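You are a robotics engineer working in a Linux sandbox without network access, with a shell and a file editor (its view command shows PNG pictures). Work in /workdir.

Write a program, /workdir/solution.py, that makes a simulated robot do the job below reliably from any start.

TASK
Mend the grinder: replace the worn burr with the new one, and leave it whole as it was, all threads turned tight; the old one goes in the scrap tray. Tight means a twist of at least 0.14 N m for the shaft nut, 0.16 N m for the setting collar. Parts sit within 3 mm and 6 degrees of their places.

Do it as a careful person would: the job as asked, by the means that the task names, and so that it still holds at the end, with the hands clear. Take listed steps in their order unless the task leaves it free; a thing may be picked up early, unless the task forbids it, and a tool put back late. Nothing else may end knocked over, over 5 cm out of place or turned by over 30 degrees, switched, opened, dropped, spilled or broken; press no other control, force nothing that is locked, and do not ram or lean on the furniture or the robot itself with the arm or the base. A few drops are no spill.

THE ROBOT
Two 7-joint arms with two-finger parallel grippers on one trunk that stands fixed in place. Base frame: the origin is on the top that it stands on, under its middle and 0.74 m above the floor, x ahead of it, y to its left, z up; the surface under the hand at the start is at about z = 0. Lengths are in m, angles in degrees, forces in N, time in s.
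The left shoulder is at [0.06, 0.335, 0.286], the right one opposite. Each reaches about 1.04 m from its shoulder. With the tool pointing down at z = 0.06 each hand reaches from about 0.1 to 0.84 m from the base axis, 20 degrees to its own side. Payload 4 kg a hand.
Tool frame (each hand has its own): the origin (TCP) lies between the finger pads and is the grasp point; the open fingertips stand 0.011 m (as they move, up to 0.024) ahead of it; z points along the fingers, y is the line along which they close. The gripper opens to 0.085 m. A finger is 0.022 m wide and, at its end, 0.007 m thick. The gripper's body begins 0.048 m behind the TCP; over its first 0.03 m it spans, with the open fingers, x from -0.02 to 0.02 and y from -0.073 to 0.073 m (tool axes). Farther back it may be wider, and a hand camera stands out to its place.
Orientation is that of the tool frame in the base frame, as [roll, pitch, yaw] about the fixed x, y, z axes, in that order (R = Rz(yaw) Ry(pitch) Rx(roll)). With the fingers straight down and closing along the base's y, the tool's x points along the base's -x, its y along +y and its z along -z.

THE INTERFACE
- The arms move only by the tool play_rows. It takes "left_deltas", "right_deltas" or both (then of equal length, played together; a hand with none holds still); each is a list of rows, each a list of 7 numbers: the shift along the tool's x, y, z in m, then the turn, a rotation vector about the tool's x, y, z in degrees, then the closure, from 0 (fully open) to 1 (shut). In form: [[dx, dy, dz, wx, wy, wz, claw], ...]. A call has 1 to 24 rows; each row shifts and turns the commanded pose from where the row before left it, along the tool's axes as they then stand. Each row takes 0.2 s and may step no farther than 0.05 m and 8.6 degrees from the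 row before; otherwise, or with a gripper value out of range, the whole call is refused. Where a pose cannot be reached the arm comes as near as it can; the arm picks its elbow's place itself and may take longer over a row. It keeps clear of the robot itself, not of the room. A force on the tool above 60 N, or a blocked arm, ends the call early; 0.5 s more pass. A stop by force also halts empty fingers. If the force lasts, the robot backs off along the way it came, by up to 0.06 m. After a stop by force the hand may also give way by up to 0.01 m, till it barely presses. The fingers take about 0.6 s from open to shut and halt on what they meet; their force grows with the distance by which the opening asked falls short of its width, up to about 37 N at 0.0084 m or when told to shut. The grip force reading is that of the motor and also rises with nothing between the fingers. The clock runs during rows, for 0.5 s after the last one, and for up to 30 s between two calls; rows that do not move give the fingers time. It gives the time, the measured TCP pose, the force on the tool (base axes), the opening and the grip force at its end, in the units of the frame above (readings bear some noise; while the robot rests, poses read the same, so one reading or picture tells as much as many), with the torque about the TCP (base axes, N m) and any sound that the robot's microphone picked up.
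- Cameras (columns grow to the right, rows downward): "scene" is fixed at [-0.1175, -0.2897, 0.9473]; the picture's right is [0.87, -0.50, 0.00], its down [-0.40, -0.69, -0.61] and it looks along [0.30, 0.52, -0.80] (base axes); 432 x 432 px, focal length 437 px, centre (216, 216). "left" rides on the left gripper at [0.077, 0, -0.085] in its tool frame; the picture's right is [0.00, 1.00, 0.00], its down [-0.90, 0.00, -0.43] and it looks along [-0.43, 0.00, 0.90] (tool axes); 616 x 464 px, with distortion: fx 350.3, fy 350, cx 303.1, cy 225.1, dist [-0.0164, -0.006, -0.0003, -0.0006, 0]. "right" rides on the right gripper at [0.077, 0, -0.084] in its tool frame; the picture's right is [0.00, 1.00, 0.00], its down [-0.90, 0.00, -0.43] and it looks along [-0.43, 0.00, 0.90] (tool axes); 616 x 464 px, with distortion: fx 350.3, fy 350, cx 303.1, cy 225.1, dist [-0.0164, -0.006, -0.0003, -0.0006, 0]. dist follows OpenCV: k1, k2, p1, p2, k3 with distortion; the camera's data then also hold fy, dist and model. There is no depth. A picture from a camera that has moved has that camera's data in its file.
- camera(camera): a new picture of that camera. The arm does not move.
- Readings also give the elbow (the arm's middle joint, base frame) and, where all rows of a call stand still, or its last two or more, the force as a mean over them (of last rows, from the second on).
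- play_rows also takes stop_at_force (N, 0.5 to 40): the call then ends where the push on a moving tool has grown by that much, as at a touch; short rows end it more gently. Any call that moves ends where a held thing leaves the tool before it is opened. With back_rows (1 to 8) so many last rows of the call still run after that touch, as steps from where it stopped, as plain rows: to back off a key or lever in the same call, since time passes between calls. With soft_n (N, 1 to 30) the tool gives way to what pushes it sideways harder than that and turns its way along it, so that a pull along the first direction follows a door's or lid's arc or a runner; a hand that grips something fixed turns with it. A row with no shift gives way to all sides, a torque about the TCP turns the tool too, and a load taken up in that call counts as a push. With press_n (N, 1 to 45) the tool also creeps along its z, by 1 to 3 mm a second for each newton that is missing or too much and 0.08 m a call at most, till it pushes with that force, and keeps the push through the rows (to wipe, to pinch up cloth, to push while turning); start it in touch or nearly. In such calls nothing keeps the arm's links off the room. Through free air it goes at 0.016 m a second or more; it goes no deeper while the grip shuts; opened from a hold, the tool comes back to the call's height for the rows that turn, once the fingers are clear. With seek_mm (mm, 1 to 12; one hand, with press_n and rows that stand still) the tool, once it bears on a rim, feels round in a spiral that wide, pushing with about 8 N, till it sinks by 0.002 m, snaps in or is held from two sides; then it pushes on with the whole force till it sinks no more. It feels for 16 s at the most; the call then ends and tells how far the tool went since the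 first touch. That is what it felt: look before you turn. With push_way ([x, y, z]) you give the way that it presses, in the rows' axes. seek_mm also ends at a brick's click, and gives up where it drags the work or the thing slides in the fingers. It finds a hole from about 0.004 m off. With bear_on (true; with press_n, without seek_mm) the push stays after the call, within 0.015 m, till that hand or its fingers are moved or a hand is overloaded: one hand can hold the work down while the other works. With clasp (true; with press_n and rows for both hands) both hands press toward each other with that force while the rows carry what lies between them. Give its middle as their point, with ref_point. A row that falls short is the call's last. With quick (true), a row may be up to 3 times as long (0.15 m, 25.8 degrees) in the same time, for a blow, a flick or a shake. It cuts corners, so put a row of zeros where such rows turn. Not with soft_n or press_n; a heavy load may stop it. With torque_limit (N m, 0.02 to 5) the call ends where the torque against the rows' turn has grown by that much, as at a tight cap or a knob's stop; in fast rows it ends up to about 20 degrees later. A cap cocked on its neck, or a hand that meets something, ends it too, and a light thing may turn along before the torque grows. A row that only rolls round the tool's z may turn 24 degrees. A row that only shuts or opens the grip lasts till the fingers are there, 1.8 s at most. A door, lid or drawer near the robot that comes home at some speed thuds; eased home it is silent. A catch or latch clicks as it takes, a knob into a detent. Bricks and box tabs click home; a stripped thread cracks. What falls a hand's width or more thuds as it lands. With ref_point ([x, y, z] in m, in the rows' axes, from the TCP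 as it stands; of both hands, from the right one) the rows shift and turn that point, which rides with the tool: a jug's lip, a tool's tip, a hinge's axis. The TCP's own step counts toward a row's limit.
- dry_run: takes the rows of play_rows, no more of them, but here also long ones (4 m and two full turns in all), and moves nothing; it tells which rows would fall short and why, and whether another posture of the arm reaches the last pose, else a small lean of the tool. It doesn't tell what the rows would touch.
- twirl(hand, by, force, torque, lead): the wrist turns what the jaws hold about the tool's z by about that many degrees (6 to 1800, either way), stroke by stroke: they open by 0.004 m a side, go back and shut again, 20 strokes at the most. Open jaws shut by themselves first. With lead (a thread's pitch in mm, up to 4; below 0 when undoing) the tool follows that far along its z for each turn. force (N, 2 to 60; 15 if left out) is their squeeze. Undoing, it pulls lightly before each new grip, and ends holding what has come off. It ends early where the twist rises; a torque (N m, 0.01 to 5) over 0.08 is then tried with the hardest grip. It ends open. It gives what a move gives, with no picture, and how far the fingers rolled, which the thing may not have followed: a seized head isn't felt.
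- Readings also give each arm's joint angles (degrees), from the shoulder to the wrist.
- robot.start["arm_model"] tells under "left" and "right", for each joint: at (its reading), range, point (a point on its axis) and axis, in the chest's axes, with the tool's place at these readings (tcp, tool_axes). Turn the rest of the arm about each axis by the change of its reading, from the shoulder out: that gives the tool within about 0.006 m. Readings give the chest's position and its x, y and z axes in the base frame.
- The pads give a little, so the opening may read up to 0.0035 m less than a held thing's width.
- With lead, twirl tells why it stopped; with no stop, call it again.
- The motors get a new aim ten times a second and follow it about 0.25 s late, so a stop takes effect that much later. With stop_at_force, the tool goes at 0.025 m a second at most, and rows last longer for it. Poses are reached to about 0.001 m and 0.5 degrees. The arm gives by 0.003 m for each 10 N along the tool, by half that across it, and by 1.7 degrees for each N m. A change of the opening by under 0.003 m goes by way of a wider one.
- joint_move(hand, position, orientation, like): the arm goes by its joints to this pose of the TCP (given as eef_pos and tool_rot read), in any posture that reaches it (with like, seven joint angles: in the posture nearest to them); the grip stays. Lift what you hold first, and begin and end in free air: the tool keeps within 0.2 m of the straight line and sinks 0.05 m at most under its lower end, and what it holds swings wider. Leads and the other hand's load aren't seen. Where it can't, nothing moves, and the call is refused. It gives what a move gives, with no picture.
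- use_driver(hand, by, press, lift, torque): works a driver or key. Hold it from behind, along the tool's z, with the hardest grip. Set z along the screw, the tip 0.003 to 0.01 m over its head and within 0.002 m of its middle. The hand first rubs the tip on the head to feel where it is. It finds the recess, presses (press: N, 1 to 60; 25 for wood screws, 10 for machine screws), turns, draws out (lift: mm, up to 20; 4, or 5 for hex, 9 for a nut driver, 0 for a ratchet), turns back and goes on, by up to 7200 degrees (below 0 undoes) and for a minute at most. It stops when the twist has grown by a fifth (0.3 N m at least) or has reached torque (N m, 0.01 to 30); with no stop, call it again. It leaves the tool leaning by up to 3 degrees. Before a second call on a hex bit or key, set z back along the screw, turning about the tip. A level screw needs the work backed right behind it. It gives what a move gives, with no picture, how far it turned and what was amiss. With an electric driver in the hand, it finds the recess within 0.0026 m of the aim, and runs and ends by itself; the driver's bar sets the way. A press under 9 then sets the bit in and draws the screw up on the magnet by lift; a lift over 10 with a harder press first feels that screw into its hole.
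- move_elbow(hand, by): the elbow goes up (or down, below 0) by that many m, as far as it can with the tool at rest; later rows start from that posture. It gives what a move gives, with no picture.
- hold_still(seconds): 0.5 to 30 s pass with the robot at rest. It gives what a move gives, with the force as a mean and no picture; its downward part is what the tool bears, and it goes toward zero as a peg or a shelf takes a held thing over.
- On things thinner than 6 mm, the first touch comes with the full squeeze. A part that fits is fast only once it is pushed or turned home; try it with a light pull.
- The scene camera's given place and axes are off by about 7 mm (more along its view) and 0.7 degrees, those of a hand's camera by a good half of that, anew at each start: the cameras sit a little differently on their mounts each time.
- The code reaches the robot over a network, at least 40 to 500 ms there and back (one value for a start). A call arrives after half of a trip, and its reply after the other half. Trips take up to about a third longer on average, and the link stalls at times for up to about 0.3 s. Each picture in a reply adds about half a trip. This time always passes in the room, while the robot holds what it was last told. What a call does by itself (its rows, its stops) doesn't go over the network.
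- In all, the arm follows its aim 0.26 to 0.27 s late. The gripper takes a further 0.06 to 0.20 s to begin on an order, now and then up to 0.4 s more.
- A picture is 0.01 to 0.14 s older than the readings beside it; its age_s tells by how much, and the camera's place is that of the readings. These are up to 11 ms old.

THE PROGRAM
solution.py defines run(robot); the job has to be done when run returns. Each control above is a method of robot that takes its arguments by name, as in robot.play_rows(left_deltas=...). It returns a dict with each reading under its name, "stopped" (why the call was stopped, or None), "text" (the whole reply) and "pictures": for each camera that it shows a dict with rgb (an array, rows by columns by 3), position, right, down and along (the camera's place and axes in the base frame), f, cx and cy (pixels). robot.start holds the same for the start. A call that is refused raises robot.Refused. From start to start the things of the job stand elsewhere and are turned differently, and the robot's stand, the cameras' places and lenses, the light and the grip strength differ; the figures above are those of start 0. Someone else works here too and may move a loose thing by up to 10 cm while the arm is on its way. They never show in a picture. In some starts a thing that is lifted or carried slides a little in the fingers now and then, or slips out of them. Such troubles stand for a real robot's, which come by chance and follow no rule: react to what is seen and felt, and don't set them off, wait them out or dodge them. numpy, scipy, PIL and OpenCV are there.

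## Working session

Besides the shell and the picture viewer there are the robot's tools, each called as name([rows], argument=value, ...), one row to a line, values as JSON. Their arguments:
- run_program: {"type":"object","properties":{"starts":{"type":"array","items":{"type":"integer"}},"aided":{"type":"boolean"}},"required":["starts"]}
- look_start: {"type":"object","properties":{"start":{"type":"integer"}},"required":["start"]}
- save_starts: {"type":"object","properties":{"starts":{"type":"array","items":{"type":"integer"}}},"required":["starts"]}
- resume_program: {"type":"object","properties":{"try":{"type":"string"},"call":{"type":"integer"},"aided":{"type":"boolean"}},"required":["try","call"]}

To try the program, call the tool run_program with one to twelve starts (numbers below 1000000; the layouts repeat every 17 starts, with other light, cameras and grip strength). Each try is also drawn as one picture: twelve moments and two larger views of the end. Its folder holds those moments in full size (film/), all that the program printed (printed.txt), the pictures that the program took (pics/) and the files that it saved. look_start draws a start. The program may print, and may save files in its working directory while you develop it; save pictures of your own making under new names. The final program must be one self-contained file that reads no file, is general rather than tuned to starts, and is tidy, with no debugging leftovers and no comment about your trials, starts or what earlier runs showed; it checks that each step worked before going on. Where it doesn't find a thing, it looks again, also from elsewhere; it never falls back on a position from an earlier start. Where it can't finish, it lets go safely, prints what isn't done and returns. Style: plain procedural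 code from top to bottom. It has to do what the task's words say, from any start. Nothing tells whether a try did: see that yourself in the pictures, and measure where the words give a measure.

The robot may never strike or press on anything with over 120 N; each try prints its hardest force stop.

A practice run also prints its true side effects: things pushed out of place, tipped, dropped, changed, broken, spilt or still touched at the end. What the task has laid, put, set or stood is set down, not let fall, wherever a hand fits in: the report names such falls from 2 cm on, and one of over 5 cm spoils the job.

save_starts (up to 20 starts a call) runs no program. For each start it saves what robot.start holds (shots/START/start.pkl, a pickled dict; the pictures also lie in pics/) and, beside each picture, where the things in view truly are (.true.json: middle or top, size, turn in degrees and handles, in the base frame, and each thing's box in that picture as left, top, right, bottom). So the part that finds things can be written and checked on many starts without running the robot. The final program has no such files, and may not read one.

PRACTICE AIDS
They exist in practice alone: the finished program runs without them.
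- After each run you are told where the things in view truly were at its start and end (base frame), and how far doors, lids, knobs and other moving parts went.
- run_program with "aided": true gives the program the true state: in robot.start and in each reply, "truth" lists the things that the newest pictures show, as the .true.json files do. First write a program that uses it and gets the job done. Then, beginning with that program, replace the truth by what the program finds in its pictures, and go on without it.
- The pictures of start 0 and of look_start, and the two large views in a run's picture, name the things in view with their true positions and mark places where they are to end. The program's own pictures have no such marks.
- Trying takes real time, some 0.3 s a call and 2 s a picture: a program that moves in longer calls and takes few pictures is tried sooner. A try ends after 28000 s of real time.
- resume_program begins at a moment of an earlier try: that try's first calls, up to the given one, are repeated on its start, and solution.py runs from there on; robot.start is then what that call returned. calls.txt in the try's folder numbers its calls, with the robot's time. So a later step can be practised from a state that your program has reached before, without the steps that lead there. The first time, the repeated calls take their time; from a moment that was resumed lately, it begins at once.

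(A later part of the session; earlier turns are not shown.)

```bash
cd /workdir && cat src/e_job.py
```

```text
# ---------------------------------------------------------------- gripping and carrying

def holds(thing):
    return abs(hand.reading["right_grip_width"] - thing.width) < 0.003


def check_hold():
    if hand.part and not holds(hand.part):
        hand.part = None
        raise Lost()


def go(*ends):
    """Move through free air."""
    stopped = move(*ends)
    check_hold()
    if stopped:
        raise Stuck(f"the hand was stopped on its way ({stopped})")


def feel_down(pose, force):
    """Go down to the pose or till a touch; returns how far over the pose the hand ends."""
    move(pose, stop_at_force=force)
    return measured()[0][2] - pose[2]


def grip(thing):
    set_opening(0)
    return holds(thing)


def note_hold(thing, foot):
    """The fingers have the part, which stands with its foot there, and have drawn it to their middle."""
    place, axes = measured()
    hand.part, hand.hold = thing, (axes.T @ (foot - place) * [1, 0, 1], hand.pose[4])


def release(opening):
    hand.part = None
    set_opening(opening)


def fetch(thing):
    """Pick a part up from the mat, looking for it just before."""
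    opening, room.empty = thing.width + GAP, []
    for _ in range(10):
        if thing.name not in room.loose:
            search(thing)
        foot = room.loose[thing.name][1]
        set_opening(opening)
        tree, choices = obstacles(thing.name), []
        for yaw, lean in grid(np.arange(-180, 181, 15), [LEAN, 20, 30, 0, -15, -30, -45]):
            pose = pose_for(usual_hold(thing, lean), foot, yaw)
            cost = abs(yaw - room.middle) / 1500 + 0.1 * (lean != LEAN) + abs(lean - LEAN) / 400
            choices.append((rate_pose(pose, opening, tree) + cost, pose))
        choice, way = first_route(choices)
        if way is None:
            raise Stuck(f"the hand can't get at the {thing.name}")
        go(*way)
        seen = find_part(thing, foot)
        if seen is None:
            room.empty.append(room.loose.pop(thing.name)[1])
            continue
        room.loose[thing.name] = thing, seen
        if np.linalg.norm(seen - foot) > 0.008:
            continue
        pose = choice[1] + [*(seen - foot), 0, 0]
        go(backed(pose, 0.015 + thing.height - thing.tip))
        if feel_down(pose, 4) < 0.003 and not settle(pose) and grip(thing):
            note_hold(thing, seen)
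            del room.loose[thing.name]
            return go(backed(pose, HOVER))
        release(opening)
        go(backed(pose, HOVER))
    raise Stuck(f"the {thing.name} could not be picked up")


def set_down(foot, yaw):
    """Lower the held part till it stands there, let go, and look where it is."""
    thing = hand.part
    hold_has_kept()
    pose = pose_for(hand.hold, foot, yaw)
    go(raised(pose, 0.015))
    feel_down(raised(pose, -0.008), 3)
    check_hold()
    release(thing.width + GAP)
    go(backed(pose, HOVER))
    seen = find_part(thing, foot)
    if seen is None:
        raise Lost()
    room.loose[thing.name] = thing, seen


def park(thing):
    """Stand the held part on a free spot of the mat."""
    tree, choices = obstacles(), []
    spots = CHART[::10, ::10][room.free[::10, ::10] > thing.radius + 0.02]
    for foot in spots[(spots[:, 0] > 0.08) & (spots[:, 1] < room.grinder[1])]:
        space = tree.query(foot + 0.01 * UP)[0] - thing.radius
        for yaw in room.middle + np.array([0, -30, 30, -60, 60, -90]):
            pose = pose_for(hand.hold, foot, yaw)
            if space > 0.025 and within_reach(raised(pose, 0.25)[None]):
                cost = np.linalg.norm(foot[:2] - room.grinder) / 3 + abs(yaw - room.middle) / 500 + 2 * max(0.07 - space, 0)
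                choices.append((rate_pose(pose, thing.width + GAP, tree) + cost, pose, foot))
    choice, way = first_route(choices)
    if way is None:
        raise Stuck(f"no room to stand the {thing.name}")
    go(*way)
    set_down(choice[2], choice[1][3])


def scrap(thing):
    """Stand the held part in the scrap tray, looking for the tray just before."""
    for _ in range(5):
        tree, choices = obstacles(), []
        for shift in grid([0, -0.02, 0.02], [0, -0.01, 0.01], [TRAY_FLOOR]):
            foot = flat_turn(room.tray[2]) @ shift + [*room.tray[:2], 0]
            for yaw in np.arange(-150, 91, 15):
                pose = pose_for(hand.hold, foot, yaw)
                cost = 3 * np.linalg.norm(shift[:2]) + abs(yaw - room.middle) / 1500
                choices.append((rate_pose(pose, thing.width + GAP, tree) + cost, pose, foot))
        choice, way = first_route(choices)
        if way is None:
            raise Stuck("the hand can't get into the scrap tray")
        go(*way)
        before = room.tray
        find_tray()
        if np.linalg.norm(room.tray[:2] - before[:2]) < 0.01 and np.allclose(hand.pose, way[-1]):
            return set_down(choice[2], choice[1][3])
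    raise Stuck("the scrap tray does not stay in its place")


# ---------------------------------------------------------------- working at the grinder

def work_pose(thing, yaw, rise=0.0, hold=None):
    return pose_for(hold or usual_hold(thing), np.array([*room.grinder, thing.seat + rise]), yaw)


def choose_strokes():
    """Find the yaws between which the hand can turn round the grinder's shaft."""
    tree, good = obstacles("grinder"), []
    for yaw in np.arange(-135, 31, 15):
        poses = [work_pose(thing, yaw) for thing in (NUT, COLLAR)]
        if rate_pose(poses[1], 0.085, tree) < 0.1 and reachable([raised(poses[0], 0.08), *poses]):
            good.append(yaw)
    spans = np.split(np.array(good), np.flatnonzero(np.diff(good) > 15) + 1)
    span = max(spans, key=len)
    if len(span) < 3:
        raise Stuck("the hand can't turn at the grinder")
    room.middle = (span[0] + span[-1]) / 2
    half = min((span[-1] - span[0]) / 2 - 3, 54)
    room.low, room.high = room.middle - half, room.middle + half


def reach_round(thing, yaw, rise=0.0):
    """Bring the open fingers round a part in the grinder."""
    set_opening(thing.width + (GAP if thing.width > 0.03 else GAP / 2))
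    pose = work_pose(thing, yaw, rise)
    travel(raised(pose, 0.165 - thing.seat - thing.tip))
    if feel_down(pose, 6) > 0.003 or settle(pose):
        raise Stuck(f"the fingers don't get round the {thing.name}")


def lift_out(thing, rise=0.0):
    """Lift a gripped part that lies loose in the grinder."""
    note_hold(thing, np.array([*room.grinder, thing.seat + rise]))
    clear = raised(hand.pose, CLEAR - thing.seat - rise)
    for _ in range(3):
        if not move(clear, stop_at_force=8):
            break
        check_hold()
    else:
        raise Stuck(f"the {thing.name} does not come off")
    check_hold()


def arc(thing, end, rise, step=8.0):
    """The poses that turn the hand round the shaft to that yaw, ending at that rise."""
    start = hand.pose[3]
    first = hand.pose[2] - work_pose(thing, start)[2]
    shares = np.linspace(0, 1, int(abs(end - start) / step) + 2)[1:]
    return [work_pose(thing, start + (end - start) * k, first + (rise - first) * k) for k in shares]


def regrip(thing, yaw, rise):
    """Open, turn round the shaft to that yaw and shut on the part again."""
    poses = [hand.pose, *arc(thing, yaw, rise)]
    poses += poses[-1:] * 2
    stopped = play(poses, [closure(thing.width + GAP / 2)] * (len(poses) - 1) + [1.0])
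    if stopped or not holds(thing):
        raise Stuck(f"the fingers don't find the {thing.name}")


def note_axis():
    """Fingers shut on the fixed collar lie evenly about the shaft: each such grip tells where that is."""
    place, axes = measured()
    room.felt.append([*axes[:2, 1], axes[:, 1] @ (place - COLLAR.seat * UP - (COLLAR.tip + 0.005) * UP)])
    felt = np.array(room.felt)
    if len(felt) > 1:
        axis = np.linalg.lstsq(felt[:, :2], felt[:, 2], rcond=None)[0]
        room.shift, room.grinder = room.shift + [*(axis - room.grinder), 0], axis


def unscrew(thing, rise):
    """Turn a part off its thread, stroke by stroke; the fingers end shut on it. Returns how far it has risen."""
    reach_round(thing, room.low, rise)
    turned = 360 * min(rise / thing.pitch, thing.turns)
    while turned < 2 * 360 * thing.turns:
        regrip(thing, room.low, rise)
        if thing is COLLAR and len(room.felt) < 8:
            note_axis()
        turned += room.high - room.low
        rise = thing.pitch * min(turned / 360, thing.turns)
        if play(arc(thing, room.high, rise)):
            raise Stuck(f"the {thing.name} does not turn")
        if thing is COLLAR and len(room.felt) < 8:
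            note_axis()
        if turned > 360 * (thing.turns - 0.2):
            before = measured()[0][2]
            if not move(raised(hand.pose, 0.006), stop_at_force=4) and measured()[0][2] > before + 0.004:
                return rise + measured()[0][2] - before
            move(work_pose(thing, room.high, rise))
    raise Stuck(f"the {thing.name} does not come off its thread")


def take_off(thing, rise=0.0):
    if thing.pitch:
        rise = unscrew(thing, rise)
    else:
        reach_round(thing, room.middle, rise)
        if not grip(thing):
            raise Stuck(f"the fingers don't find the {thing.name}")
    lift_out(thing, rise)


def lower_in(thing):
    """Lower the held part onto its seat or its thread's first turn, feeling for it where it catches."""
    rise = thing.pitch * thing.turns
    pose = work_pose(thing, room.middle, rise, hand.hold)
    settle(raised(pose, thing.entry))
    check_hold()
    for _ in range(4):
        over = feel_down(raised(hand.pose, pose[2] - 0.004 - hand.pose[2]), 4) - 0.004
        check_hold()
        if over < 0.002:
            release(thing.width + (GAP if thing.width > 0.03 else GAP / 2))
            return True
        play([hand.pose] * 4, press_n=6, seek_mm=4, push_way=(-hand.axes[2]).tolist())
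    go(raised(hand.pose, pose[2] + CLEAR - thing.seat - rise - hand.pose[2]))
    return False


def fit(thing):
    """Put the held part in; if it sits badly in the fingers or won't go, stand it down and grip it afresh."""
    for attempt in range(5):
        if attempt or abs(hand.hold[1] - LEAN) > 1:
            park(thing)
            fetch(thing)
        travel(work_pose(thing, room.middle, CLEAR + 0.02 - thing.seat, hand.hold))
        if (hold_has_kept() or attempt > 1) and lower_in(thing):
            return
    raise Stuck(f"the {thing.name} does not go into its place")


def screw_on(thing):
    """Turn a part down its thread till two strokes running meet the twist; returns whether it went all the way.

    Fingers that still turn on when the thread must be at its end are slipping: the lesser twist will do then."""
    turned, firm = 0.0, 0
    while firm < 2 and turned < 360 * (thing.turns + 2.5):
        rise = thing.pitch * max(thing.turns - turned / 360, 0)
        near = turned + room.high - room.low > 360 * (thing.turns - 0.3)
        sweep = min(room.high - room.low, 69 if near else 180)
        regrip(thing, room.low + sweep, rise)
        twist = thing.twists[1 if turned > 360 * (thing.turns + 1.2) else 0]
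        limit = float(np.clip(twist - hand.reading["right_torque"][2], 0.12, 0.35))
        sink = thing.pitch * sweep / 360 + (0.001 if turned < 360 else 0)
        stopped = play(arc(thing, room.low, max(rise - sink, 0), 3.0 if near else 8.0), torque_limit=limit)
        turned += room.low + sweep - hand.pose[3]
        firm = firm + 1 if stopped else 0
    set_opening(thing.width + GAP / 2)
    return firm == 2 and turned > 360 * (thing.turns - 1)


def take_again(thing):
    """Take up a part that was lost or sits badly: from the grinder if it is seen there, else from the mat."""
    print(f"the {thing.name} is not where it should be; taking it up again")
    room.loose.pop(thing.name, None)
    set_opening(thing.width + GAP / 2)
    rise = rise_on_shaft(thing)
    if rise is None:
        fetch(thing)
    else:
        take_off(thing, rise)


def take_apart(thing):
    for take in [take_off] + [take_again] * 4:
        try:
            take(thing)
            return scrap(thing) if thing is WORN_BURR else park(thing)
        except Lost:
            continue
    raise Stuck(f"the {thing.name} keeps getting lost")


def put_together(thing):
    for take in [fetch] + [take_again] * 4:
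        try:
            take(thing)
            fit(thing)
            if (not thing.pitch or screw_on(thing)) and rise_on_shaft(thing) == 0:
                return
        except Lost:
            continue
    raise Stuck(f"the {thing.name} does not stay in its place")


def let_go_safely():
    """Stand what the hand holds on the mat, or else open it where it is, and draw back."""
    try:
        if hand.part:
            park(hand.part)
    except (Stuck, Lost):
        if hand.part:
            feel_down(raised(hand.pose, 0.005 - hand.pose[2]), 3)
    release(min(hand.reading["right_grip_width"] + GAP / 2, 0.085))
    move(raised(hand.pose, max(0.25 - hand.pose[2], 0)))


def run(the_robot):
    global robot
    robot = the_robot
    hand.reading, hand.part, hand.claw, hand.pose = robot.start, None, 0.0, np.array([0, 0, 0, 180.0, 0])
    take_measured_pose()
    room.grinder, room.leaflet, room.tray, room.wall = None, None, None, np.inf
    room.loose, room.empty, room.felt, room.mount, room.shift = {}, [], [], np.zeros(6), np.zeros(3)
    steps = [(take_apart, thing) for thing in (THROAT, COLLAR, RING, NUT, WORM, WORN_BURR)]
    steps += [(put_together, thing) for thing in (NEW_BURR, WORM, NUT, RING, COLLAR, THROAT)]
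    try:
        stow_left_arm()
        survey()
        calibrate()
        while steps:
            steps[0][0](steps[0][1])
            steps.pop(0)
        go(raised(hand.pose, 0.08))
        print("the grinder is mended")
    except (Stuck, robot.Refused) as why:
        let_go_safely()
        print(f"stopped: {why}")
        print("not done: " + ", ".join(("take off the " if step is take_apart else "put on the ") + thing.name
                                       for step, thing in steps))
```

```bash
cd /workdir && cat dev/env.py dev/wrap.py dev/begin.py dev/ev.py dev/t_drop.py; cat /tmp/v6.py /tmp/v8.py /tmp/v9.py /tmp/v4.py; ls runs; nproc
```

```text
import sys, glob; sys.path.insert(0, '/workdir/dev')
from data import *
for f in sorted(glob.glob('/workdir/src/*.py')): exec(compile(open(f).read(), f, 'exec'), globals())
def truth_of(S):
    return {t['name']: t for s in S[:5] for t in s['truth']}
def draw(im, view, rims, foot, col=(0, 255, 0), turn=np.eye(3), k=1):
    for r, h, a in rims:
        for p in project(view, foot + circle(r, h) @ turn.T): cv2.circle(im, tuple(np.round((p + 0.5) * k - 0.5).astype(int).tolist()), 0, col, -1)
PARTS = {t.name: t for t in (THROAT, COLLAR, RING, NUT, WORM, WORN_BURR, NEW_BURR)}
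def calibrated(pattern='0[2-9]*'):
    import os
    C = pickle.load(open('/tmp/cal.pkl', 'rb')) if os.path.exists('/tmp/cal.pkl') else {}
    RIMS = [(0.0098, 0.142, True), (0.0035, 0.142, True), (0.0268, 0.152, True)]
    for n, S in runs(pattern):
        if len(S) < 9: continue
        g = np.array([*truth_of(S)['setting collar']['centre'][:2], 0])
        if n not in C:
            room.mount = np.zeros(6); room.shift = np.zeros(3); room.grinder = g[:2]; si = []
            for s in S[:8]:
                v = view_of(s['pic']); f, score = best_foot(v, RIMS, g, 0.014)
                if score > 0.33: si.append((v, project(v, f + 0.142 * UP), score))
            room.sightings = si; fit_mount(); C[n] = room.mount, g - [*room.grinder, 0]
            pickle.dump(C, open('/tmp/cal.pkl', 'wb'))
        room.mount, room.shift = C[n]; room.grinder = g[:2]
        yield n, S
def true_foot(s, name):
    t = [t for t in s['truth'] if t['name'] == name]
    return np.array(t[0]['centre']) - PARTS[name].height / 2 * UP if t else None
def crop(s,v,th,f,k=3,R=60,turn=np.eye(3)):
    im=cv2.resize(s['pic']['rgb'],None,fx=k,fy=k,interpolation=cv2.INTER_CUBIC)
    im=(255*(im/255)**0.7).astype('u1')
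    for r, h, a in th.rims:
        for p in project(v, f + circle(r, h) @ turn.T): cv2.circle(im, tuple(np.round((p + 0.5) * k - 0.5).astype(int).tolist()), 1, (0,255,0), -1)
    c=np.round(project(v,f+th.height*0.7*UP)*k).astype(int)
    im=np.pad(im,((R*k,R*k),(R*k,R*k),(0,0)))
    return im[c[1]:c[1]+2*R*k,c[0]:c[0]+2*R*k]
def baked(v):
    v.position, v.axes = camera_of(v); return v
def unmount(): room.mount=np.zeros(6); room.shift=np.zeros(3)
def use(s):
    room.mount, room.shift, room.mat, room.grinder = s['mount'], s['shift'], s['mat'], s['grinder']
    hand.reading, hand.hold, hand.pose = s['reading'], s['hold'], s['pose']; hand.part = PARTS.get(s['part'])
    return view_of(s['pic'])
def tr(s, name):
    return next((t for t in s['truth'] if t['name'] == name), None)
def truths(S):
    T = {}
    for s in S: T.update({t['name']: t for t in s['truth']})
    return T
def room_from(T):
    L = T.get("grinder leaflet")
    if L:
        yaw = L["yaw"] + 90
        room.leaflet = np.array([*(np.array(L["centre"]) - flat_turn(yaw) @ [0.0965, 0, 0])[:2], yaw])
    room.tray = np.array([*T['scrap']['top'][:2], T['scrap']['yaw']]); room.wall = room.grinder[0] + 0.38; room.empty = []
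    room.loose = {k: (PARTS[k], resting(PARTS[k], np.array(T[k]['centre']) * [1, 1, 0])) for k in PARTS if k in T and 0 < T[k]['centre'][2] < 0.05}


# ---- logging
import pickle, time, sys, traceback
SHOTS = []
LOG = open("log.txt", "w")
_print = print
def print(*a):
    _print(*a); _print(*a, file=LOG, flush=True)
class Proxy:
    def __init__(s, r): s.r, s.start, s.Refused, s.n, s.watch = r, r.start, r.Refused, 0, ''
    def __getattr__(s, name):
        def call(**kw):
            r = getattr(s.r, name)(**kw); s.n += 1
            stack = [f.name for f in traceback.extract_stack()[:-1] if f.filename == __file__ or "solution" in f.filename][2:]
            opt = {k: (len(v) if k.endswith("deltas") else v) for k, v in kw.items() if k != "push_way"}
            if name == "camera":
                SHOTS.append(dict(tag="/".join(stack[-4:]), n=s.n, watch=getattr(s, "watch", ""), pic=r["pictures"]["right"], reading={k: v for k, v in hand.reading.items() if k not in ("truth", "pictures")}, truth=r.get("truth", []), part=hand.part and hand.part.name, hold=getattr(hand, "hold", None), pose=hand.pose.copy(), mount=room.mount, shift=room.shift, mat=getattr(room, "mat", None), grinder=room.grinder))
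                _print(s.n, "/".join(stack[-4:]), "camera", [(t["name"][-6:], t.get("centre"), t["yaw"], t.get("tilt")) for t in r.get("truth", []) if t["name"] == getattr(s, "watch", "")], file=LOG, flush=True)
            elif "right_eef_pos" in r and name != "dry_run":
                tr = [(t["name"][-6:], t.get("centre"), t["yaw"], t.get("tilt")) for t in r.get("truth", []) if t["name"] == getattr(s, "watch", "")]
                _print(s.n, "/".join(stack[-4:]), *opt.values(), "t", r["t"], r["right_eef_pos"], r["right_tool_rot"], "F", r["right_contact_force"], "T", r["right_torque"][2], "w", r["right_grip_width"], (r["stopped"] or "")[:110], r.get("sound", ""), tr or "", file=LOG, flush=True)
            else:
                _print(s.n, "/".join(stack[-4:]), name, r["text"][:150].replace("\n", " ") if name == "dry_run" else "", file=LOG, flush=True)
            return r
        return call
def _watch(fn):
    def f(thing):
        robot.watch = thing.name; _print("==", fn.__name__, thing.name, "call", robot.n, "t", hand.reading["t"], file=LOG); return fn(thing)
    return f
take_apart, put_together = _watch(take_apart), _watch(put_together)
def _note(fn):
    def f(*a):
        r = fn(*a); _print("    >>", fn.__name__, np.round(r * 1.0, 4) if r is not None else None, np.round(hand.hold[0], 4) if hand.part else "", hand.hold[1] if hand.part else "", file=LOG, flush=True); return r
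    return f
find_part, hold_has_kept, rise_on_shaft, screw_on, lower_in, fit_mount, spot_part, spot_tray, spot_leaflet = map(_note, (find_part, hold_has_kept, rise_on_shaft, screw_on, lower_in, fit_mount, spot_part, spot_tray, spot_leaflet))
_run = run
def run(r):
    try: _run(Proxy(r))
    finally:
        print("end t", hand.reading["t"], "calls", robot.n, "strokes", getattr(room, "low", None), getattr(room, "high", None), "axis", room.grinder)
        pickle.dump(SHOTS, open("shots.pkl", "wb"))


def begin(the_robot):
    global robot
    robot = the_robot
    hand.reading, hand.part, hand.claw, hand.pose = robot.start, None, 0.0, np.array([0, 0, 0, 180.0, 0])
    take_measured_pose()
    room.grinder, room.leaflet, room.tray, room.wall = None, None, None, np.inf
    room.loose, room.empty, room.felt, room.mount, room.shift = {}, [], [], np.zeros(6), np.zeros(3)
    stow_left_arm(); survey(); calibrate()
import sys,re
# condensed log: events only
for d in sys.argv[1:]:
    print('####',d)
    for l in open(f'/workdir/runs/{d}/log.txt'):
        l=l.rstrip()
        if l.startswith('==') : print(l); continue
        if re.search(r'hold_has_kept 0|lower_in 0|screw_on 0|find_part None|rise_on_shaft (None|0\.0\d)|spot_part|not where|stopped:|not done',l): print(l[:150]); continue
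        if 'left the tool' in l or 'lower_in/play' in l: print('  ',re.sub(r'F \[.*?\] T \S+|\(right hand\)|; the commanded.*?  ','',l)[:210])
        elif re.search(r'hold_has_kept/look|find_part/look',l) and '-v' in sys.argv: print('  ',l[:150])


def truth(name):
    r = robot.camera(camera="right")
    return next((t for t in r["truth"] if t["name"] == name), None)
def run(the_robot):
    begin(the_robot)
    rng = np.random.default_rng(int(abs(room.mount[0]) * 1e9))
    natural = rng.random() < 0.5
    print("natural", natural)
    for thing in (NEW_BURR, THROAT, COLLAR, RING, NUT, WORM, WORN_BURR):
        robot.watch = thing.name
        try:
            (fetch if thing is NEW_BURR else take_off)(thing)
            tree = obstacles()
            spots = CHART[::10, ::10][room.free[::10, ::10] > 0.05]
            spots = spots[(spots[:, 0] > 0.12) & (spots[:, 1] < room.grinder[1]) & (tree.query(spots)[0] > 0.06) & (np.linalg.norm(spots[:, :2] - room.grinder, axis=1) < 0.4)]
            for _ in range(30):
                spot = spots[rng.integers(len(spots))]; height = rng.uniform(0.08, 0.18)
                pose = pose_for(hand.hold, spot + height * UP, room.middle + rng.uniform(-30, 30))
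                if not natural: pose[4] += rng.choice([-1, 1]) * rng.uniform(25, 50)
                way = route_to(pose)
                if way and clearance(pose[None], 0.085, tree) > 0.02: break
            go(*way)
            d = np.array([*rng.normal(size=2), 0, 0, 0]); d *= 0.02 / np.linalg.norm(d)
            hand.part = None
            play([hand.pose + d * k for k in (0, 0.5, 1, 1, 1, 1, 1, 1)], [closure(thing.width + 0.012)] * 8)
        except Lost:
            print("lost")
        except Stuck as why:
            print("stuck", why); continue
        hand.part = None
        robot.hold_still(seconds=2); t = truth(thing.name); set_opening(0.085)
        for pose in LOOKOUTS[[1, 4, 2, 3]]:
            if t is None: travel(pose); t = truth(thing.name)
        if t is None: print(thing.name, "gone"); continue
        c = np.array(t["centre"])
        room.loose[thing.name] = thing, c * [1, 1, 0]
        for dyaw, up in ((0, 0.09), (rng.choice([-70, 70]), 0.13)):
            way = route_to(np.array([c[0], c[1], up + c[2], room.middle + dyaw, 10]))
            if way: go(*way); t = truth(thing.name) or t
        print(thing.name, "from", np.round(spot[:2], 2), round(height, 2), "moved", np.round(np.linalg.norm(c[:2] - spot[:2]), 3), t["centre"], "tilt", t["tilt"], "yaw", t["yaw"], "then", np.round(np.linalg.norm(c - t["centre"]), 3))
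    for views in look_round(LOOKOUTS): pass
exec(open('/workdir/dev/env.py').read())
import time
def mean_within(chart, inner, outer):
    span = np.arange(-round(outer / CELL), round(outer / CELL) + 1) * CELL
    distance = np.hypot(span, span[:, None])
    ring = ((distance >= inner) & (distance <= outer)).astype(np.float32)
    return cv2.filter2D(chart, -1, ring / ring.sum())
def spots(thing, views, tilts):
    likely, bare = False, False
    for view in views:
        colour, mat = (from_above(view, has_hue(view, hue), thing.height) for hue in (thing.hue, "mat"))
        around = thing.radius + 0.008, thing.radius + 0.016
        likely |= mean_within(colour, 0, thing.radius) - mean_within(colour, *around) > 0.25
        bare |= mean_within(mat, 0, thing.radius) > 0.8
    taken = cKDTree(obstacles(thing.name).data[:, :2]).query(CHART[..., :2], distance_upper_bound=0.01)[0] < 0.008
    places = CHART[likely & ~bare & ~taken & room.floor]
    shapes = np.array([resting(thing, np.zeros(3), heading, tilt) for tilt in tilts for heading in (range(0, 360, 30) if 0 < tilt < 180 else [0])])
    lies = (np.pad(places, ((0, 0), (0, 2)))[:, None] + shapes).reshape(-1, 5)
    sc = np.array([lie_score(view, thing, lies, True) for view in views])
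    total = np.sort(sc, 0)[-3:].mean(0)
    out = []; mids = np.repeat(places, len(shapes), 0)
    for _ in range(5):
        k = total.argmax()
        if total[k] < 0.05: break
        out.append((mids[k], total[k], lies[k, 4])); total = total * (np.linalg.norm(mids - mids[k], axis=1) > thing.radius + 0.01)
    return out, len(places)
def floor_of(views):
    mat = cv2.medianBlur(mat_chart(views).astype(np.uint8), 7)
    disc = cv2.getStructuringElement(cv2.MORPH_ELLIPSE, (19, 19))
    mat = cv2.morphologyEx(mat, cv2.MORPH_CLOSE, disc)
    inside = (np.abs((CHART[..., :2] - room.tray[:2]) @ flat_turn(room.tray[2])[:2, :2]) < TRAY_SIZE[:2] / 2 - 0.01).all(-1)
    return (cv2.distanceTransform(mat, cv2.DIST_L2, 5) * CELL > 0.008) | inside
def fmt(o,c): return [(('*%d'%(np.linalg.norm(p[:2]-c[:2])*1e3) if np.linalg.norm(p[:2]-c[:2])<0.03 else '(%.2f %.2f)'%tuple(p[:2]))+' %.2f %d'%(s,t)) for p,s,t in o[:4]]
if __name__=='__main__':
  for n,S in runs('034*'):
    L=[s for s in S if s['tag'].endswith('look_round/look') and s['n']>100]
    if not L: continue
    V=[use(s) for s in L]; T=truths(S); room_from(T); room.floor=floor_of([view_of(s['pic']) for s in S if 'survey' in s['tag']])
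    for name,th in PARTS.items():
        t=T.get(name)
        if not t or not 0<t['centre'][2]<0.05: continue
        c=np.array(t['centre']); t0=time.time()
        o,k=spots(th,V,th.rests)
        print(n[-3:],name,t['tilt'],k,round(time.time()-t0),fmt(o,c),flush=True)
  for n,S in list(runs('03[14]*')):
    L=[s for s in S if 'survey' in s['tag']]; nxt=next(s for s in S if 'calibrate' in s['tag']); use(nxt); V=[view_of(s['pic']) for s in L]
    T=truths(L); room_from(T); room.loose={}; room.floor=floor_of(V)
    if 'new burr' not in T: continue
    c=np.array(T['new burr']['centre']); o,k=spots(NEW_BURR,V,[0])
    print(n,k,fmt(o,c))
exec(open('/workdir/dev/env.py').read())
D=pickle.load(open('/tmp/rings.pkl','rb'))
for n,tilt,d,v,lie,room.mount,room.shift in D:
    eye=camera_of(v)[0]-lie[:3]; az=np.arctan2(-eye[1],-eye[0])
    A=np.radians(np.arange(-60,61,2.)); Z=np.linspace(0.0275,0.021,14)[:,None]; R=0.0137+(Z-0.012)/0.016*0.003
    im=sample(v.colour[...,2].copy(),project(v,lie[:3]+round_axis(R,Z,az+A)))
    im=im-cv2.GaussianBlur(im,(0,0),sigmaX=5,sigmaY=0.1)
    w=np.hanning(len(A)); amp=lambda k: np.sqrt(np.mean(np.abs((im*w)@np.exp(1j*k*A))**2))/w.sum()*1000
    print(n[-3:],tilt,round(d,2),[round(float(amp(k)),1) for k in (9,12,15,18,21,24,27,30,36)], round(amp(18)/np.mean([amp(11),amp(26)]),1))
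exec(open('/tmp/v4.py').read().split("if __name__")[0])
import collections
H=collections.defaultdict(list); ims=[]; lab=[]
for n,S in list(runs('030*'))+list(runs('031*')):
    for s in S:
        if 'mount' not in s: continue
        th=PARTS.get(s['watch']); t=tr(s,s['watch'])
        if not th: continue
        v=use(s)
        if 'find_part' in s['tag'] and t and np.linalg.norm(np.array(t['centre'][:2])-s['pose'][:2])<0.04:
            c=np.array(t['centre']); g=resting(th,c-th.height/2*UP+[0.004,0.003,0]); lie,sc=best_lie([v],th,g,[0.012,0.012,0,0,0])
            f=best_lie([v],th,g+[0.02,0,0,0,0]+np.array([th.radius,0,0,0,0])*0,[0.008,0.012,0,0,0])[1]
            H['hover',th.name].append((sc,np.linalg.norm(lie[:2]-c[:2])*1e3,f))
        if 'hold_has_kept' in s['tag'] and t and s['part']:
            place,axes=measured(); g=np.array([*(place+axes@hand.hold[0]),hand.pose[3],hand.pose[4]-hand.hold[1]])
            lie,sc=best_lie([v],th,g,[0.006,0.0006,0.014,0,24],np.array([4,0,4,0,0.004]))
            s0=best_lie([v],th,g,[0.001,0.0006,0.001,0,1])[1]
            R=flat_turn(hand.pose[3]); c=np.array(t['centre'])
            true=(c-middle_of(th,g))@R*1e3; est=(middle_of(th,lie)-middle_of(th,g))@R*1e3
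            H['hold',th.name].append((sc,np.linalg.norm(est-true),abs(est-true)[0]))
            if np.linalg.norm(true)>2.5 or np.linalg.norm(est-true)>2 or abs(lie[4])>3 or t['tilt']>2:
                print(n[-3:],s['n'],th.name,'true',np.round(true,1),t['tilt'],'est',np.round(est,1),round(lie[4]),'score %.2f at rest %.2f'%(sc,s0)); ims.append(overlay(s,v,th,lie)); lab.append(f'{n[-3:]} {s["n"]}')
for k in sorted(H):
    a=np.array(H[k]); print(k,len(a),'min',a.min(0).round(2),'med',np.median(a,0).round(2),'max',a.max(0).round(2))
sheet(ims[:40],8,labels=lab)
exec(open('/workdir/dev/env.py').read())
import time
def overlay(s,v,th,lie,size=200,col=(0,255,0)):
    c=middle_of(th,lie); d=np.linalg.norm(camera_of(v)[0]-c); R=int(350*th.radius*1.9/d); p=np.round(project(v,c)).astype(int).clip([0,0],[615,463])
    im=np.pad(s['pic']['rgb'],((R,R),(R,R),(0,0)))[p[1]:p[1]+2*R,p[0]:p[0]+2*R]
    im=(255*(cv2.resize(im,(size,size),interpolation=cv2.INTER_CUBIC)/255)**0.7).astype('u1')
    T=turn_of(lie)
    for cur,seen in outline(th,((camera_of(v)[0]-lie[:3])@T)[None]):
        for q in project(v,lie[:3]+cur[0]@T.T)[np.broadcast_to(seen,cur.shape[:2])[0]>0.3]:
            cv2.circle(im,tuple(np.round((q-p+R+0.5)*size/(2*R)-0.5).astype(int).tolist()),1,col,-1)
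    return im
if __name__=='__main__':
  ims=[];lab=[];items=[]
  for n,S in runs('034*'):
    for s in S:
        t=tr(s,s['watch'])
        if t and s['tag'].endswith('truth') and 0<t['centre'][2]<0.05:
            v=use(s); c=np.array(t['centre']); d=np.linalg.norm(camera_of(v)[0]-c)
            if d<0.25 and (t['tilt']>0 or n[-1] in '04' and d<0.2): items.append((t['name'],t['tilt'],n,s,c,d))
  items.sort(key=lambda x:(x[0][-4:],x[1]))
  for name,tilt,n,s,c,d in items:
    v=use(s); th=PARTS[name]; t0=time.time()
    res=[best_lie([v],th,resting(th,c*[1,1,0]+[0.005,-0.004,0],0,r),[0.012,0.012,0,180*(0<r<180),0]) for r in th.rests]
    k=int(np.argmax([r[1] for r in res])); lie=res[k][0]
    print(n[-3:],name,tilt,round(d,2),[round(float(r[1]),2) for r in res],np.round((middle_of(th,lie)-c)*1e3,1),np.round(lie[3:]),round(time.time()-t0,1))
    ims.append(overlay(s,v,th,lie)); lab.append(f'{n[-3:]} {name[-6:]} {tilt} {lie[4]:.0f} {res[k][1]:.2f}')
  sheet(ims,8,labels=lab)
002_start0
003_start14
004_start8
005_start8
006_start8
007_start0
008_start0
009_start0
010_start0
011_start0
012_start0
013_start0
014_start0
015_start0
016_start0
017_start0
018_start0
019_start0
020_start0
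021_start0
022_start0
024_start10
024_start4
024_start7
025_start0
026_start0
027_start106
027_start109
027_start110
027_start112
028_start110
029_start120
029_start121
029_start122
029_start124
029_start125
029_start126
029_start128
029_start130
029_start131
029_start132
029_start133
029_start134
030_start109
030_start110
030_start132
030_start200
030_start201
030_start202
031_start109
031_start110
031_start132
031_start202
031_start203
031_start204
032_start203
033_start109
033_start203
034_start300
034_start301
034_start302
034_start303
034_start304
034_start305
034_start306
034_start307
2
```

```bash
cd /workdir && cat dev/offline.py dev/t_flip.py dev/t_twist.py; diff old/src_v1/a_head.py src/a_head.py; diff old/src_v1/b_motion.py src/b_motion.py
```

```text
import sys, json, time, numpy as np
src = ''.join(open('src/' + f).read() for f in ('a_head.py', 'b_motion.py', 'c_plan.py', 'd1_see.py', 'd2_find.py', 'e_job.py'))
G = {}; exec(src, G); globals().update({k: v for k, v in G.items() if not k.startswith('__')})
def layout(i):
    T = {}
    for c in ('scene', 'right', 'left'):
        for j in (i, i + 17, i + 34):
            try: T.update({t['name']: t for t in json.load(open(f'shots/{j}/pics/000_{c}.true.json'))['things']})
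            except FileNotFoundError: pass
    return T
def setup(i):
    T = layout(i)
    room.grinder = np.array((T.get('setting collar') or T['bean throat'])['centre'][:2])
    L = T['grinder leaflet']; yaw = L['yaw'] + 90
    room.leaflet = np.array([*(np.array(L['centre']) - flat_turn(yaw) @ [0.0965, 0, 0])[:2], yaw])
    room.tray = np.array([*T['scrap']['top'][:2], T['scrap']['yaw']]); room.wall = room.grinder[0] + 0.38
    room.loose = {'new burr': (NEW_BURR, np.array([*T['new burr']['centre'][:2], 0]))}
    room.middle = -75 if room.grinder[1] > 0.2 and room.grinder[0] < 0.1 else -60 if room.grinder[1] > 0.2 and room.grinder[0] < 0.15 else -37.5
    X, Y = CHART[..., 0], CHART[..., 1]; m = (X < room.wall) & (X > room.grinder[0] - 0.22) & (Y > room.grinder[1] - 0.63)
    m &= (obstacles().query(CHART + 0.005 * UP, distance_upper_bound=0.01)[0] > 0.008)
    loc = (CHART[..., :2] - room.tray[:2]) @ flat_turn(room.tray[2])[:2, :2]; m &= ~(np.abs(loc) < TRAY_SIZE[:2] / 2).all(-1)
    m &= ~(np.abs(CHART[..., :2] - room.grinder) < [0.05, 0.06]).all(-1)
    room.free = cv2.distanceTransform(m.astype('u1'), cv2.DIST_L2, 5) * CELL; room.empty = []
    hand.part = None; hand.claw = 0; hand.reading = {'right_grip_width': 0.085}; hand.pose = work_pose(THROAT, room.middle, 0.05); hand.axes = axes_of(hand.pose)
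def play(poses, claws=None, **o):
    hand.pose = poses[-1]; hand.axes = axes_of(hand.pose)
    if claws: hand.claw = claws[-1]; hand.reading['right_grip_width'] = 0.085 * (1 - hand.claw) if hand.claw < 1 else G['CUR'].width
    TRACK.extend(poses)
TRACK = []
G.update(play=play, reachable=lambda e: True, measured=lambda: (hand.pose[:3], axes_of(hand.pose)), find_part=lambda t, f: f, hold_has_kept=lambda: True, find_tray=lambda: None)
if __name__ == '__main__':
  for i in map(int, sys.argv[1:]) if sys.argv[1:] else range(17):
    try: setup(i)
    except KeyError as e: print(i, 'missing', e); continue
    out = []; t0 = time.time()
    try:
        for th in (THROAT, COLLAR, RING, NUT, WORM, WORN_BURR):
            G['CUR'] = th; reach_round(th, room.middle); grip(th); note_hold(th, np.array([*room.grinder, th.seat])); move(raised(hand.pose, (CLEAR - th.seat))); TRACK.clear()
            (scrap if th is WORN_BURR else park)(th)
            out.append('%s (%.2f %.2f y%d top %.2f)' % (th.name[-4:], *hand.pose[:2], hand.pose[3], max(p[2] for p in TRACK)))
        for th in (NEW_BURR, WORM, NUT, RING, COLLAR, THROAT):
            G['CUR'] = th; fetch(th)
            if th is NEW_BURR: out.append('new y%d l%d' % tuple(hand.pose[3:]))
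            travel(work_pose(th, room.middle, (CLEAR - th.seat) + 0.02, hand.hold)); release(0.08)
    except Stuck as e: out.append('STUCK ' + th.name + ': ' + str(e))
    print(i, room.grinder, ' '.join(out), '%.0fs' % (time.time() - t0), flush=True)


# ---- experiment: lay each part on its side, upside down, and back; photograph
def turn_of(lie): return Rotation.from_euler("yz", np.asarray(lie)[..., [4, 3]], degrees=True).as_matrix()
def off_mat(pose, width):
    axes = axes_of(pose)
    lowest = pose[2] + axes[2, 2] * tip_ahead(width) - 0.011 * abs(axes[2, 0])
    return raised(pose, max(0.0015 - lowest, 0))
def truth(name):
    r = robot.camera(camera="right")
    return next((t for t in r["truth"] if t["name"] == name), None)
def lie_from(t, thing, heading):
    lie = np.array([0, 0, 0, heading, t["tilt"]], float)
    lie[:3] = np.array(t["centre"]) - turn_of(lie)[:, 2] * thing.height / 2
    return lie
def flip(thing, lie, spot, yaw, a, b):
    """pick at lean a, place at lean b"""
    set_opening(min(2 * thing.radius + GAP, 0.085))
    py = lie[3] if 20 < lie[4] < 160 else yaw
    pads = lie[:3] + turn_of(lie)[:, 2] * ((thing.tip + 0.005) if lie[4] < 160 else thing.height / 2)
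    pose = off_mat(np.array([*(pads - axes_of([0, 0, 0, py, a])[:, 2] * (tip_ahead(thing.width) - 0.005)), py, a]), thing.width)
    travel(backed(pose, HOVER)); truth(thing.name)
    move(backed(pose, 0.02)); feel_down(pose, 4); settle(pose); set_opening(0)
    place, axes = measured(); w = hand.reading["right_grip_width"]
    hold = axes.T @ (lie[:3] - place) * [1, 0, 1], a - lie[4]
    move(backed(pose, HOVER)); move(raised(hand.pose, 0.05))
    tilt = b - hold[1]
    low = min(h * np.cos(np.radians(tilt)) - r * abs(np.sin(np.radians(tilt))) for r, h in ((thing.radius if thing is not THROAT else 0.018, 0), (thing.rims[0][0], thing.height), (thing.width / 2, thing.tip + 0.005)))
    foot = np.array([*spot, -low])
    pose = off_mat(np.array([*(foot - axes_of([0, 0, 0, yaw, b]) @ hold[0]), yaw, b]), w)
    print("  reach", reachable([raised(pose, 0.1), pose]), "w", w, "tilt", tilt)
    move(raised(pose, 0.1)); move(raised(pose, 0.02)); truth(thing.name)
    over = feel_down(raised(pose, -0.008), 3) - 0.008
    set_opening(min(w + GAP, 0.085)); move(backed(hand.pose, HOVER)); t = truth(thing.name)
    move(raised(hand.pose, 0.08)); set_opening(0.085)
    for dyaw, up, side in ((0, 0.12, 0), (70, 0.12, 0), (-70, 0.2, 0.02)):
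        move(np.array([spot[0] + side, spot[1], up, yaw + dyaw, 10])); t = truth(thing.name) or t
    move(LOOKOUTS[1]); truth(thing.name); move(LOOKOUTS[4]); t = truth(thing.name) or t
    print("  ", thing.name, "over", round(over, 4), t)
    return lie_from(t, thing, yaw)
def run(the_robot):
    global robot
    robot = the_robot
    hand.reading, hand.part, hand.claw, hand.pose = robot.start, None, 0.0, np.array([0, 0, 0, -45.0, 0])
    take_measured_pose()
    S = STATE
    room.grinder, room.leaflet, room.tray, room.wall = np.array(S["grinder"]), np.array(S["leaflet"]), np.array(S["tray"]), S["wall"]
    room.loose, room.empty, room.felt, room.mount, room.shift, room.mat = {}, [], [], np.array(S["mount"]), np.array(S["shift"]), np.array(S["mat"])
    P = {t.name: t for t in (THROAT, COLLAR, RING, NUT, WORM, NEW_BURR)}
    room.loose = {n: (P[n], np.array(f)) for n, f in S["loose"].items()}
    room.middle = -37.5
    spot, yaw = np.array(SPOT), YAW
    for thing in (P[n] for n in WHICH):
        robot.watch = thing.name
        home = room.loose.pop(thing.name)[1]
        fetch_back = home.copy()
        room.loose[thing.name] = thing, home
        fetch(thing); travel(raised(pose_for(hand.hold, np.array([*spot, 0]), yaw), HOVER)); set_down(np.array([*spot, 0]), yaw)
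        lie = np.array([*room.loose.pop(thing.name)[1], yaw, 0])
        for k in range(2):
            lie = flip(thing, lie, spot, yaw, -50, 30)
        room.loose[thing.name] = thing, lie[:3] * [1, 1, 0]
        spot = spot + [0, 0]
        # put it back out of the way as it is
        lie2 = lie.copy(); del room.loose[thing.name]
        set_opening(min(2 * thing.radius + GAP, 0.085))
        c = lie[:3] + turn_of(lie)[:, 2] * thing.height / 2
        pose = off_mat(np.array([*(c + [0, 0, 0.004] - axes_of([0, 0, 0, yaw, 10])[:, 2] * (tip_ahead(thing.width) - 0.005)), yaw, 10]), thing.width)
        travel(raised(pose, HOVER)); feel_down(pose, 4); set_opening(0); move(raised(pose, 0.09))
        pose = pose + [*(home - c)[:2], 0, 0, 0]; pose[3] = -37.5
        move(raised(pose, 0.09)); move(raised(pose, 0.01)); feel_down(raised(pose, -0.005), 3); set_opening(min(2 * thing.radius + GAP, 0.085)); move(raised(pose, 0.09))
        print("   back", truth(thing.name))
        room.loose[thing.name] = thing, home


def begin(the_robot):
    global robot
    robot = the_robot
    hand.reading, hand.part, hand.claw, hand.pose = robot.start, None, 0.0, np.array([0, 0, 0, 180.0, 0])
    take_measured_pose()
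    room.grinder, room.leaflet, room.tray, room.wall = None, None, None, np.inf
    room.loose, room.empty, room.felt, room.mount, room.shift = {}, [], [], np.zeros(6), np.zeros(3)
    stow_left_arm(); survey(); calibrate()
def nut(r): return [t["yaw"] for t in r.get("truth", []) if t["name"] == "shaft nut"]
def run(the_robot):
    begin(the_robot)
    take_apart(THROAT); robot.watch = "shaft nut"
    g = next(t for t in robot.start["truth"] if t["name"] == "setting collar")["centre"]
    room.grinder = np.array(g[:2])
    reach_round(NUT, -70); regrip(NUT, -70, 0)
    print("grip", hand.reading["right_gripper_force"])
    out = []
    for k in range(14):
        play(arc(NUT, hand.pose[3] + 2.5, 0, 3.5)); out.append((round(hand.pose[3]), hand.reading["right_torque"][2], *nut(hand.reading)))
    print("undo", out); out = []
    for k in range(26):
        play(arc(NUT, hand.pose[3] - 2.5, 0, 3.5)); out.append((round(hand.pose[3]), hand.reading["right_torque"][2], *nut(hand.reading)))
    print("do", out)
    for step in (1.0, 3.0, 8.0):
        for limit in (0.12, 0.14, 0.16, 0.18, 0.2, 0.22):
            regrip(NUT, -30, 0)
            s = play(arc(NUT, -30 - min(step * 20, 50), 0, step), torque_limit=limit)
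            print("step", step, "limit", limit, (s or "")[:18], round(hand.pose[3] + 30, 1), "T", hand.reading["right_torque"][2], nut(hand.reading))
    regrip(NUT, -70, 0); out = []
    for k in range(14):
        play(arc(NUT, hand.pose[3] + 2.5, 0, 3.5)); out.append((round(hand.pose[3]), hand.reading["right_torque"][2], *nut(hand.reading)))
    print("undo", out)
    set_opening(0.03); go(raised(hand.pose, 0.05))
12,13c12,13
< # entry: how far over the seat its foot first meets the grinder; hue: its top face's colour; rims: its round edges
< # as radius, height and whether they show all round; twists: the one aimed at, and the least that is accepted.
---
> # entry: how far over the seat its foot first meets the grinder; profile: radius and height of its rims, from the
> # lower bore round the outside to the upper bore; rests: the tilts at which it can lie on the table.
16,17c16,17
<     rims=[(0.0269, 0.0303, True), (0.0242, 0.0303, True), (0.0146, 0.011, True), (0.0269, 0.016, False)],
<     pitch=0, turns=0)
---
>     profile=[(0.0149, 0), (0.0175, 0), (0.018, 0.008), (0.0242, 0.008), (0.0269, 0.016), (0.0269, 0.0303),
>              (0.0242, 0.0303), (0.0146, 0.011)], rests=(0, 60, 90, 180), pitch=0, turns=0)
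20,21c20,21
<     rims=[(0.0242, 0.0363, True), (0.0187, 0.036, True), (0.0298, 0.0265, True), (0.0296, 0.002, False)],
<     pitch=0.002, turns=3.0, twists=(0.26, 0.21))
---
>     profile=[(0.0266, 0), (0.0295, 0.001), (0.0296, 0.026), (0.0242, 0.0363), (0.0188, 0.036)],
>     rests=(0, 90, 180), pitch=0.002, turns=3.0)
24,25c24
<     rims=[(0.0216, 0.0283, True), (0.0167, 0.0283, True), (0.022, 0.0015, False)],
<     pitch=0, turns=0)
---
>     profile=[(0.0167, 0), (0.0218, 0.0005), (0.0216, 0.028), (0.0167, 0.0283)], rests=(0, 90), pitch=0, turns=0)
28,29c27
<     rims=[(0.0098, 0.0118, True), (0.0037, 0.012, True), (0.0098, 0.002, False)],
<     pitch=0.001, turns=4.9, twists=(0.22, 0.17))
---
>     profile=[(0.0037, 0), (0.0098, 0.001), (0.0098, 0.0118), (0.0037, 0.012)], rests=(0, 90), pitch=0.001, turns=4.9)
32,33c30
<     rims=[(0.0102, 0.012, True), (0.0044, 0.012, True), (0.0105, 0.0, False)],
<     pitch=0, turns=0)
---
>     profile=[(0.0044, 0), (0.0105, 0), (0.0103, 0.012), (0.0044, 0.012)], rests=(0, 90), pitch=0, turns=0)
36,37c33,34
<     rims=[(0.0093, 0.026, True), (0.0041, 0.026, True), (0.0158, 0.0012, False)],
<     pitch=0, turns=0)
---
>     profile=[(0.005, 0), (0.0157, 0.0005), (0.0091, 0.0165), (0.0092, 0.026), (0.0041, 0.026)],
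>     rests=(0, 107, 180), pitch=0, turns=0)
39c36
< SHAFT_RIMS = [(0.0098, 0.142, True), (0.0035, 0.142, True), (0.0268, 0.152, True)]    # of the whole grinder
---
> GRINDER = SimpleNamespace(height=0.152, profile=[(0.0268, 0.152), (0.0098, 0.142), (0.0035, 0.142)])    # from above
4a5,9
> # A part's lie is [x, y, z, heading, tilt] of its foot's middle and its axis.
> 
> def turn_of(lie):
>     return Rotation.from_euler("yz", np.asarray(lie)[..., [4, 3]], degrees=True).as_matrix()
> 
7c12,23
<     return Rotation.from_euler("yz", np.asarray(pose)[..., [4, 3]], degrees=True).as_matrix() * [1, -1, -1]
---
>     return turn_of(pose) * [1, -1, -1]
> 
> 
> def resting(thing, place, heading=0.0, tilt=0.0):
>     """The lie of a part that rests at this tilt on the floor, with its middle over that place of it."""
>     turn = turn_of([0, 0, 0, heading, tilt])
>     lowest = min(z * turn[2, 2] - r * abs(turn[2, 0]) for r, z in thing.profile)
>     return np.array([*(place[:2] - turn[:2, 2] * thing.height / 2), place[2] - lowest, heading, tilt])
> 
> 
> def middle_of(thing, lie):
>     return lie[:3] + turn_of(lie)[:, 2] * thing.height / 2
```

```bash
cd /workdir && grep -H -A1 "left the tool" runs/0{27,28,29,30,31}*/log.txt | cut -c1-330 | head -40; cat dev/data.py; grep -h "dropped\|fell\|fall" runs/0{29,30,31}*/*.txt | grep -v "fall short" | cut -c1-200 | sort | uniq -c | head -20; ls runs/031_start109
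```

```text
runs/030_start202/log.txt:51 park/go/move/play 14 t 65.2 [0.16, 0.0954, 0.0965] [179.6, 9.9, -37.6] F [0.2, -0.6, -0.9] T -0.03 w 0.0 stopped in row 14 (right hand): the held thing left the tool; the commanded pose is now the measured one  [('throat', [0.155, 0.091, 0.015], -96.0, 0)]
runs/030_start202/log.txt-the bean throat is not where it should be; taking it up again
--
runs/031_start110/log.txt:123 park/go/move/play 17 t 242.2 [0.0636, 0.2268, 0.1963] [-180.0, 10.1, -75.2] F [1.2, 1.2, 0.9] T -0.02 w 0.0 stopped in row 1 (right hand): the held thing left the tool; the commanded pose is now the measured one  
runs/031_start110/log.txt-the grinding ring is not where it should be; taking it up again
--
runs/031_start110/log.txt:272 travel/go/move/play 24 t 533.9 [0.1031, 0.0455, 0.1596] [-179.9, 10.0, -50.0] F [-1.0, 0.2, -1.0] T -0.01 w 0.0001 stopped in row 9 (right hand): the held thing left the tool; the commanded pose is now the measured one  [('w burr', [0.032, 0.12, 0.013], -82.0, 0)]
runs/031_start110/log.txt-the new burr is not where it should be; taking it up again
--
runs/031_start132/log.txt:173 park/go/move/play 13 t 370.5 [0.1817, 0.1386, 0.1393] [179.6, 9.5, -59.9] F [0.0, 0.0, -3.2] T -0.01 w 0.0 stopped in row 12 (right hand): the held thing left the tool; the commanded pose is now the measured one  [('ft nut', [0.149, 0.06, 0.006], 152.0, 180)]
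runs/031_start132/log.txt-the shaft nut is not where it should be; taking it up again
import glob, pickle, numpy as np, cv2
def runs(pattern='0[2-9]*'):
    for f in sorted(glob.glob(f'/workdir/runs/{pattern}/shots.pkl')):
        S = pickle.load(open(f, 'rb'))
        if S: yield f.split('/')[-2], S
def sheet(ims, cols, out='/workdir/pics/m.png', scale=1, labels=None):
    ims = [cv2.resize(np.ascontiguousarray(i), None, fx=scale, fy=scale, interpolation=cv2.INTER_AREA if scale < 1 else cv2.INTER_CUBIC) for i in ims]
    H, W = max(i.shape[0] for i in ims), max(i.shape[1] for i in ims)
    M = np.zeros((H * ((len(ims) + cols - 1) // cols), W * cols, 3), 'u1')
    for k, i in enumerate(ims):
        if i.ndim == 2: i = np.dstack([i] * 3)
        i = i.copy()
        if labels: cv2.putText(i, str(labels[k]), (2, 11), 0, 0.4, (255, 255, 0), 1)
        M[k // cols * H:k // cols * H + i.shape[0], k % cols * W:k % cols * W + i.shape[1]] = i
    cv2.imwrite(out, M[..., ::-1])
calls.txt
film
film.png
log.txt
pics
printed.txt
shots.pkl
solution.pygrep: runs/028*/log.txt: No such file or directory
```

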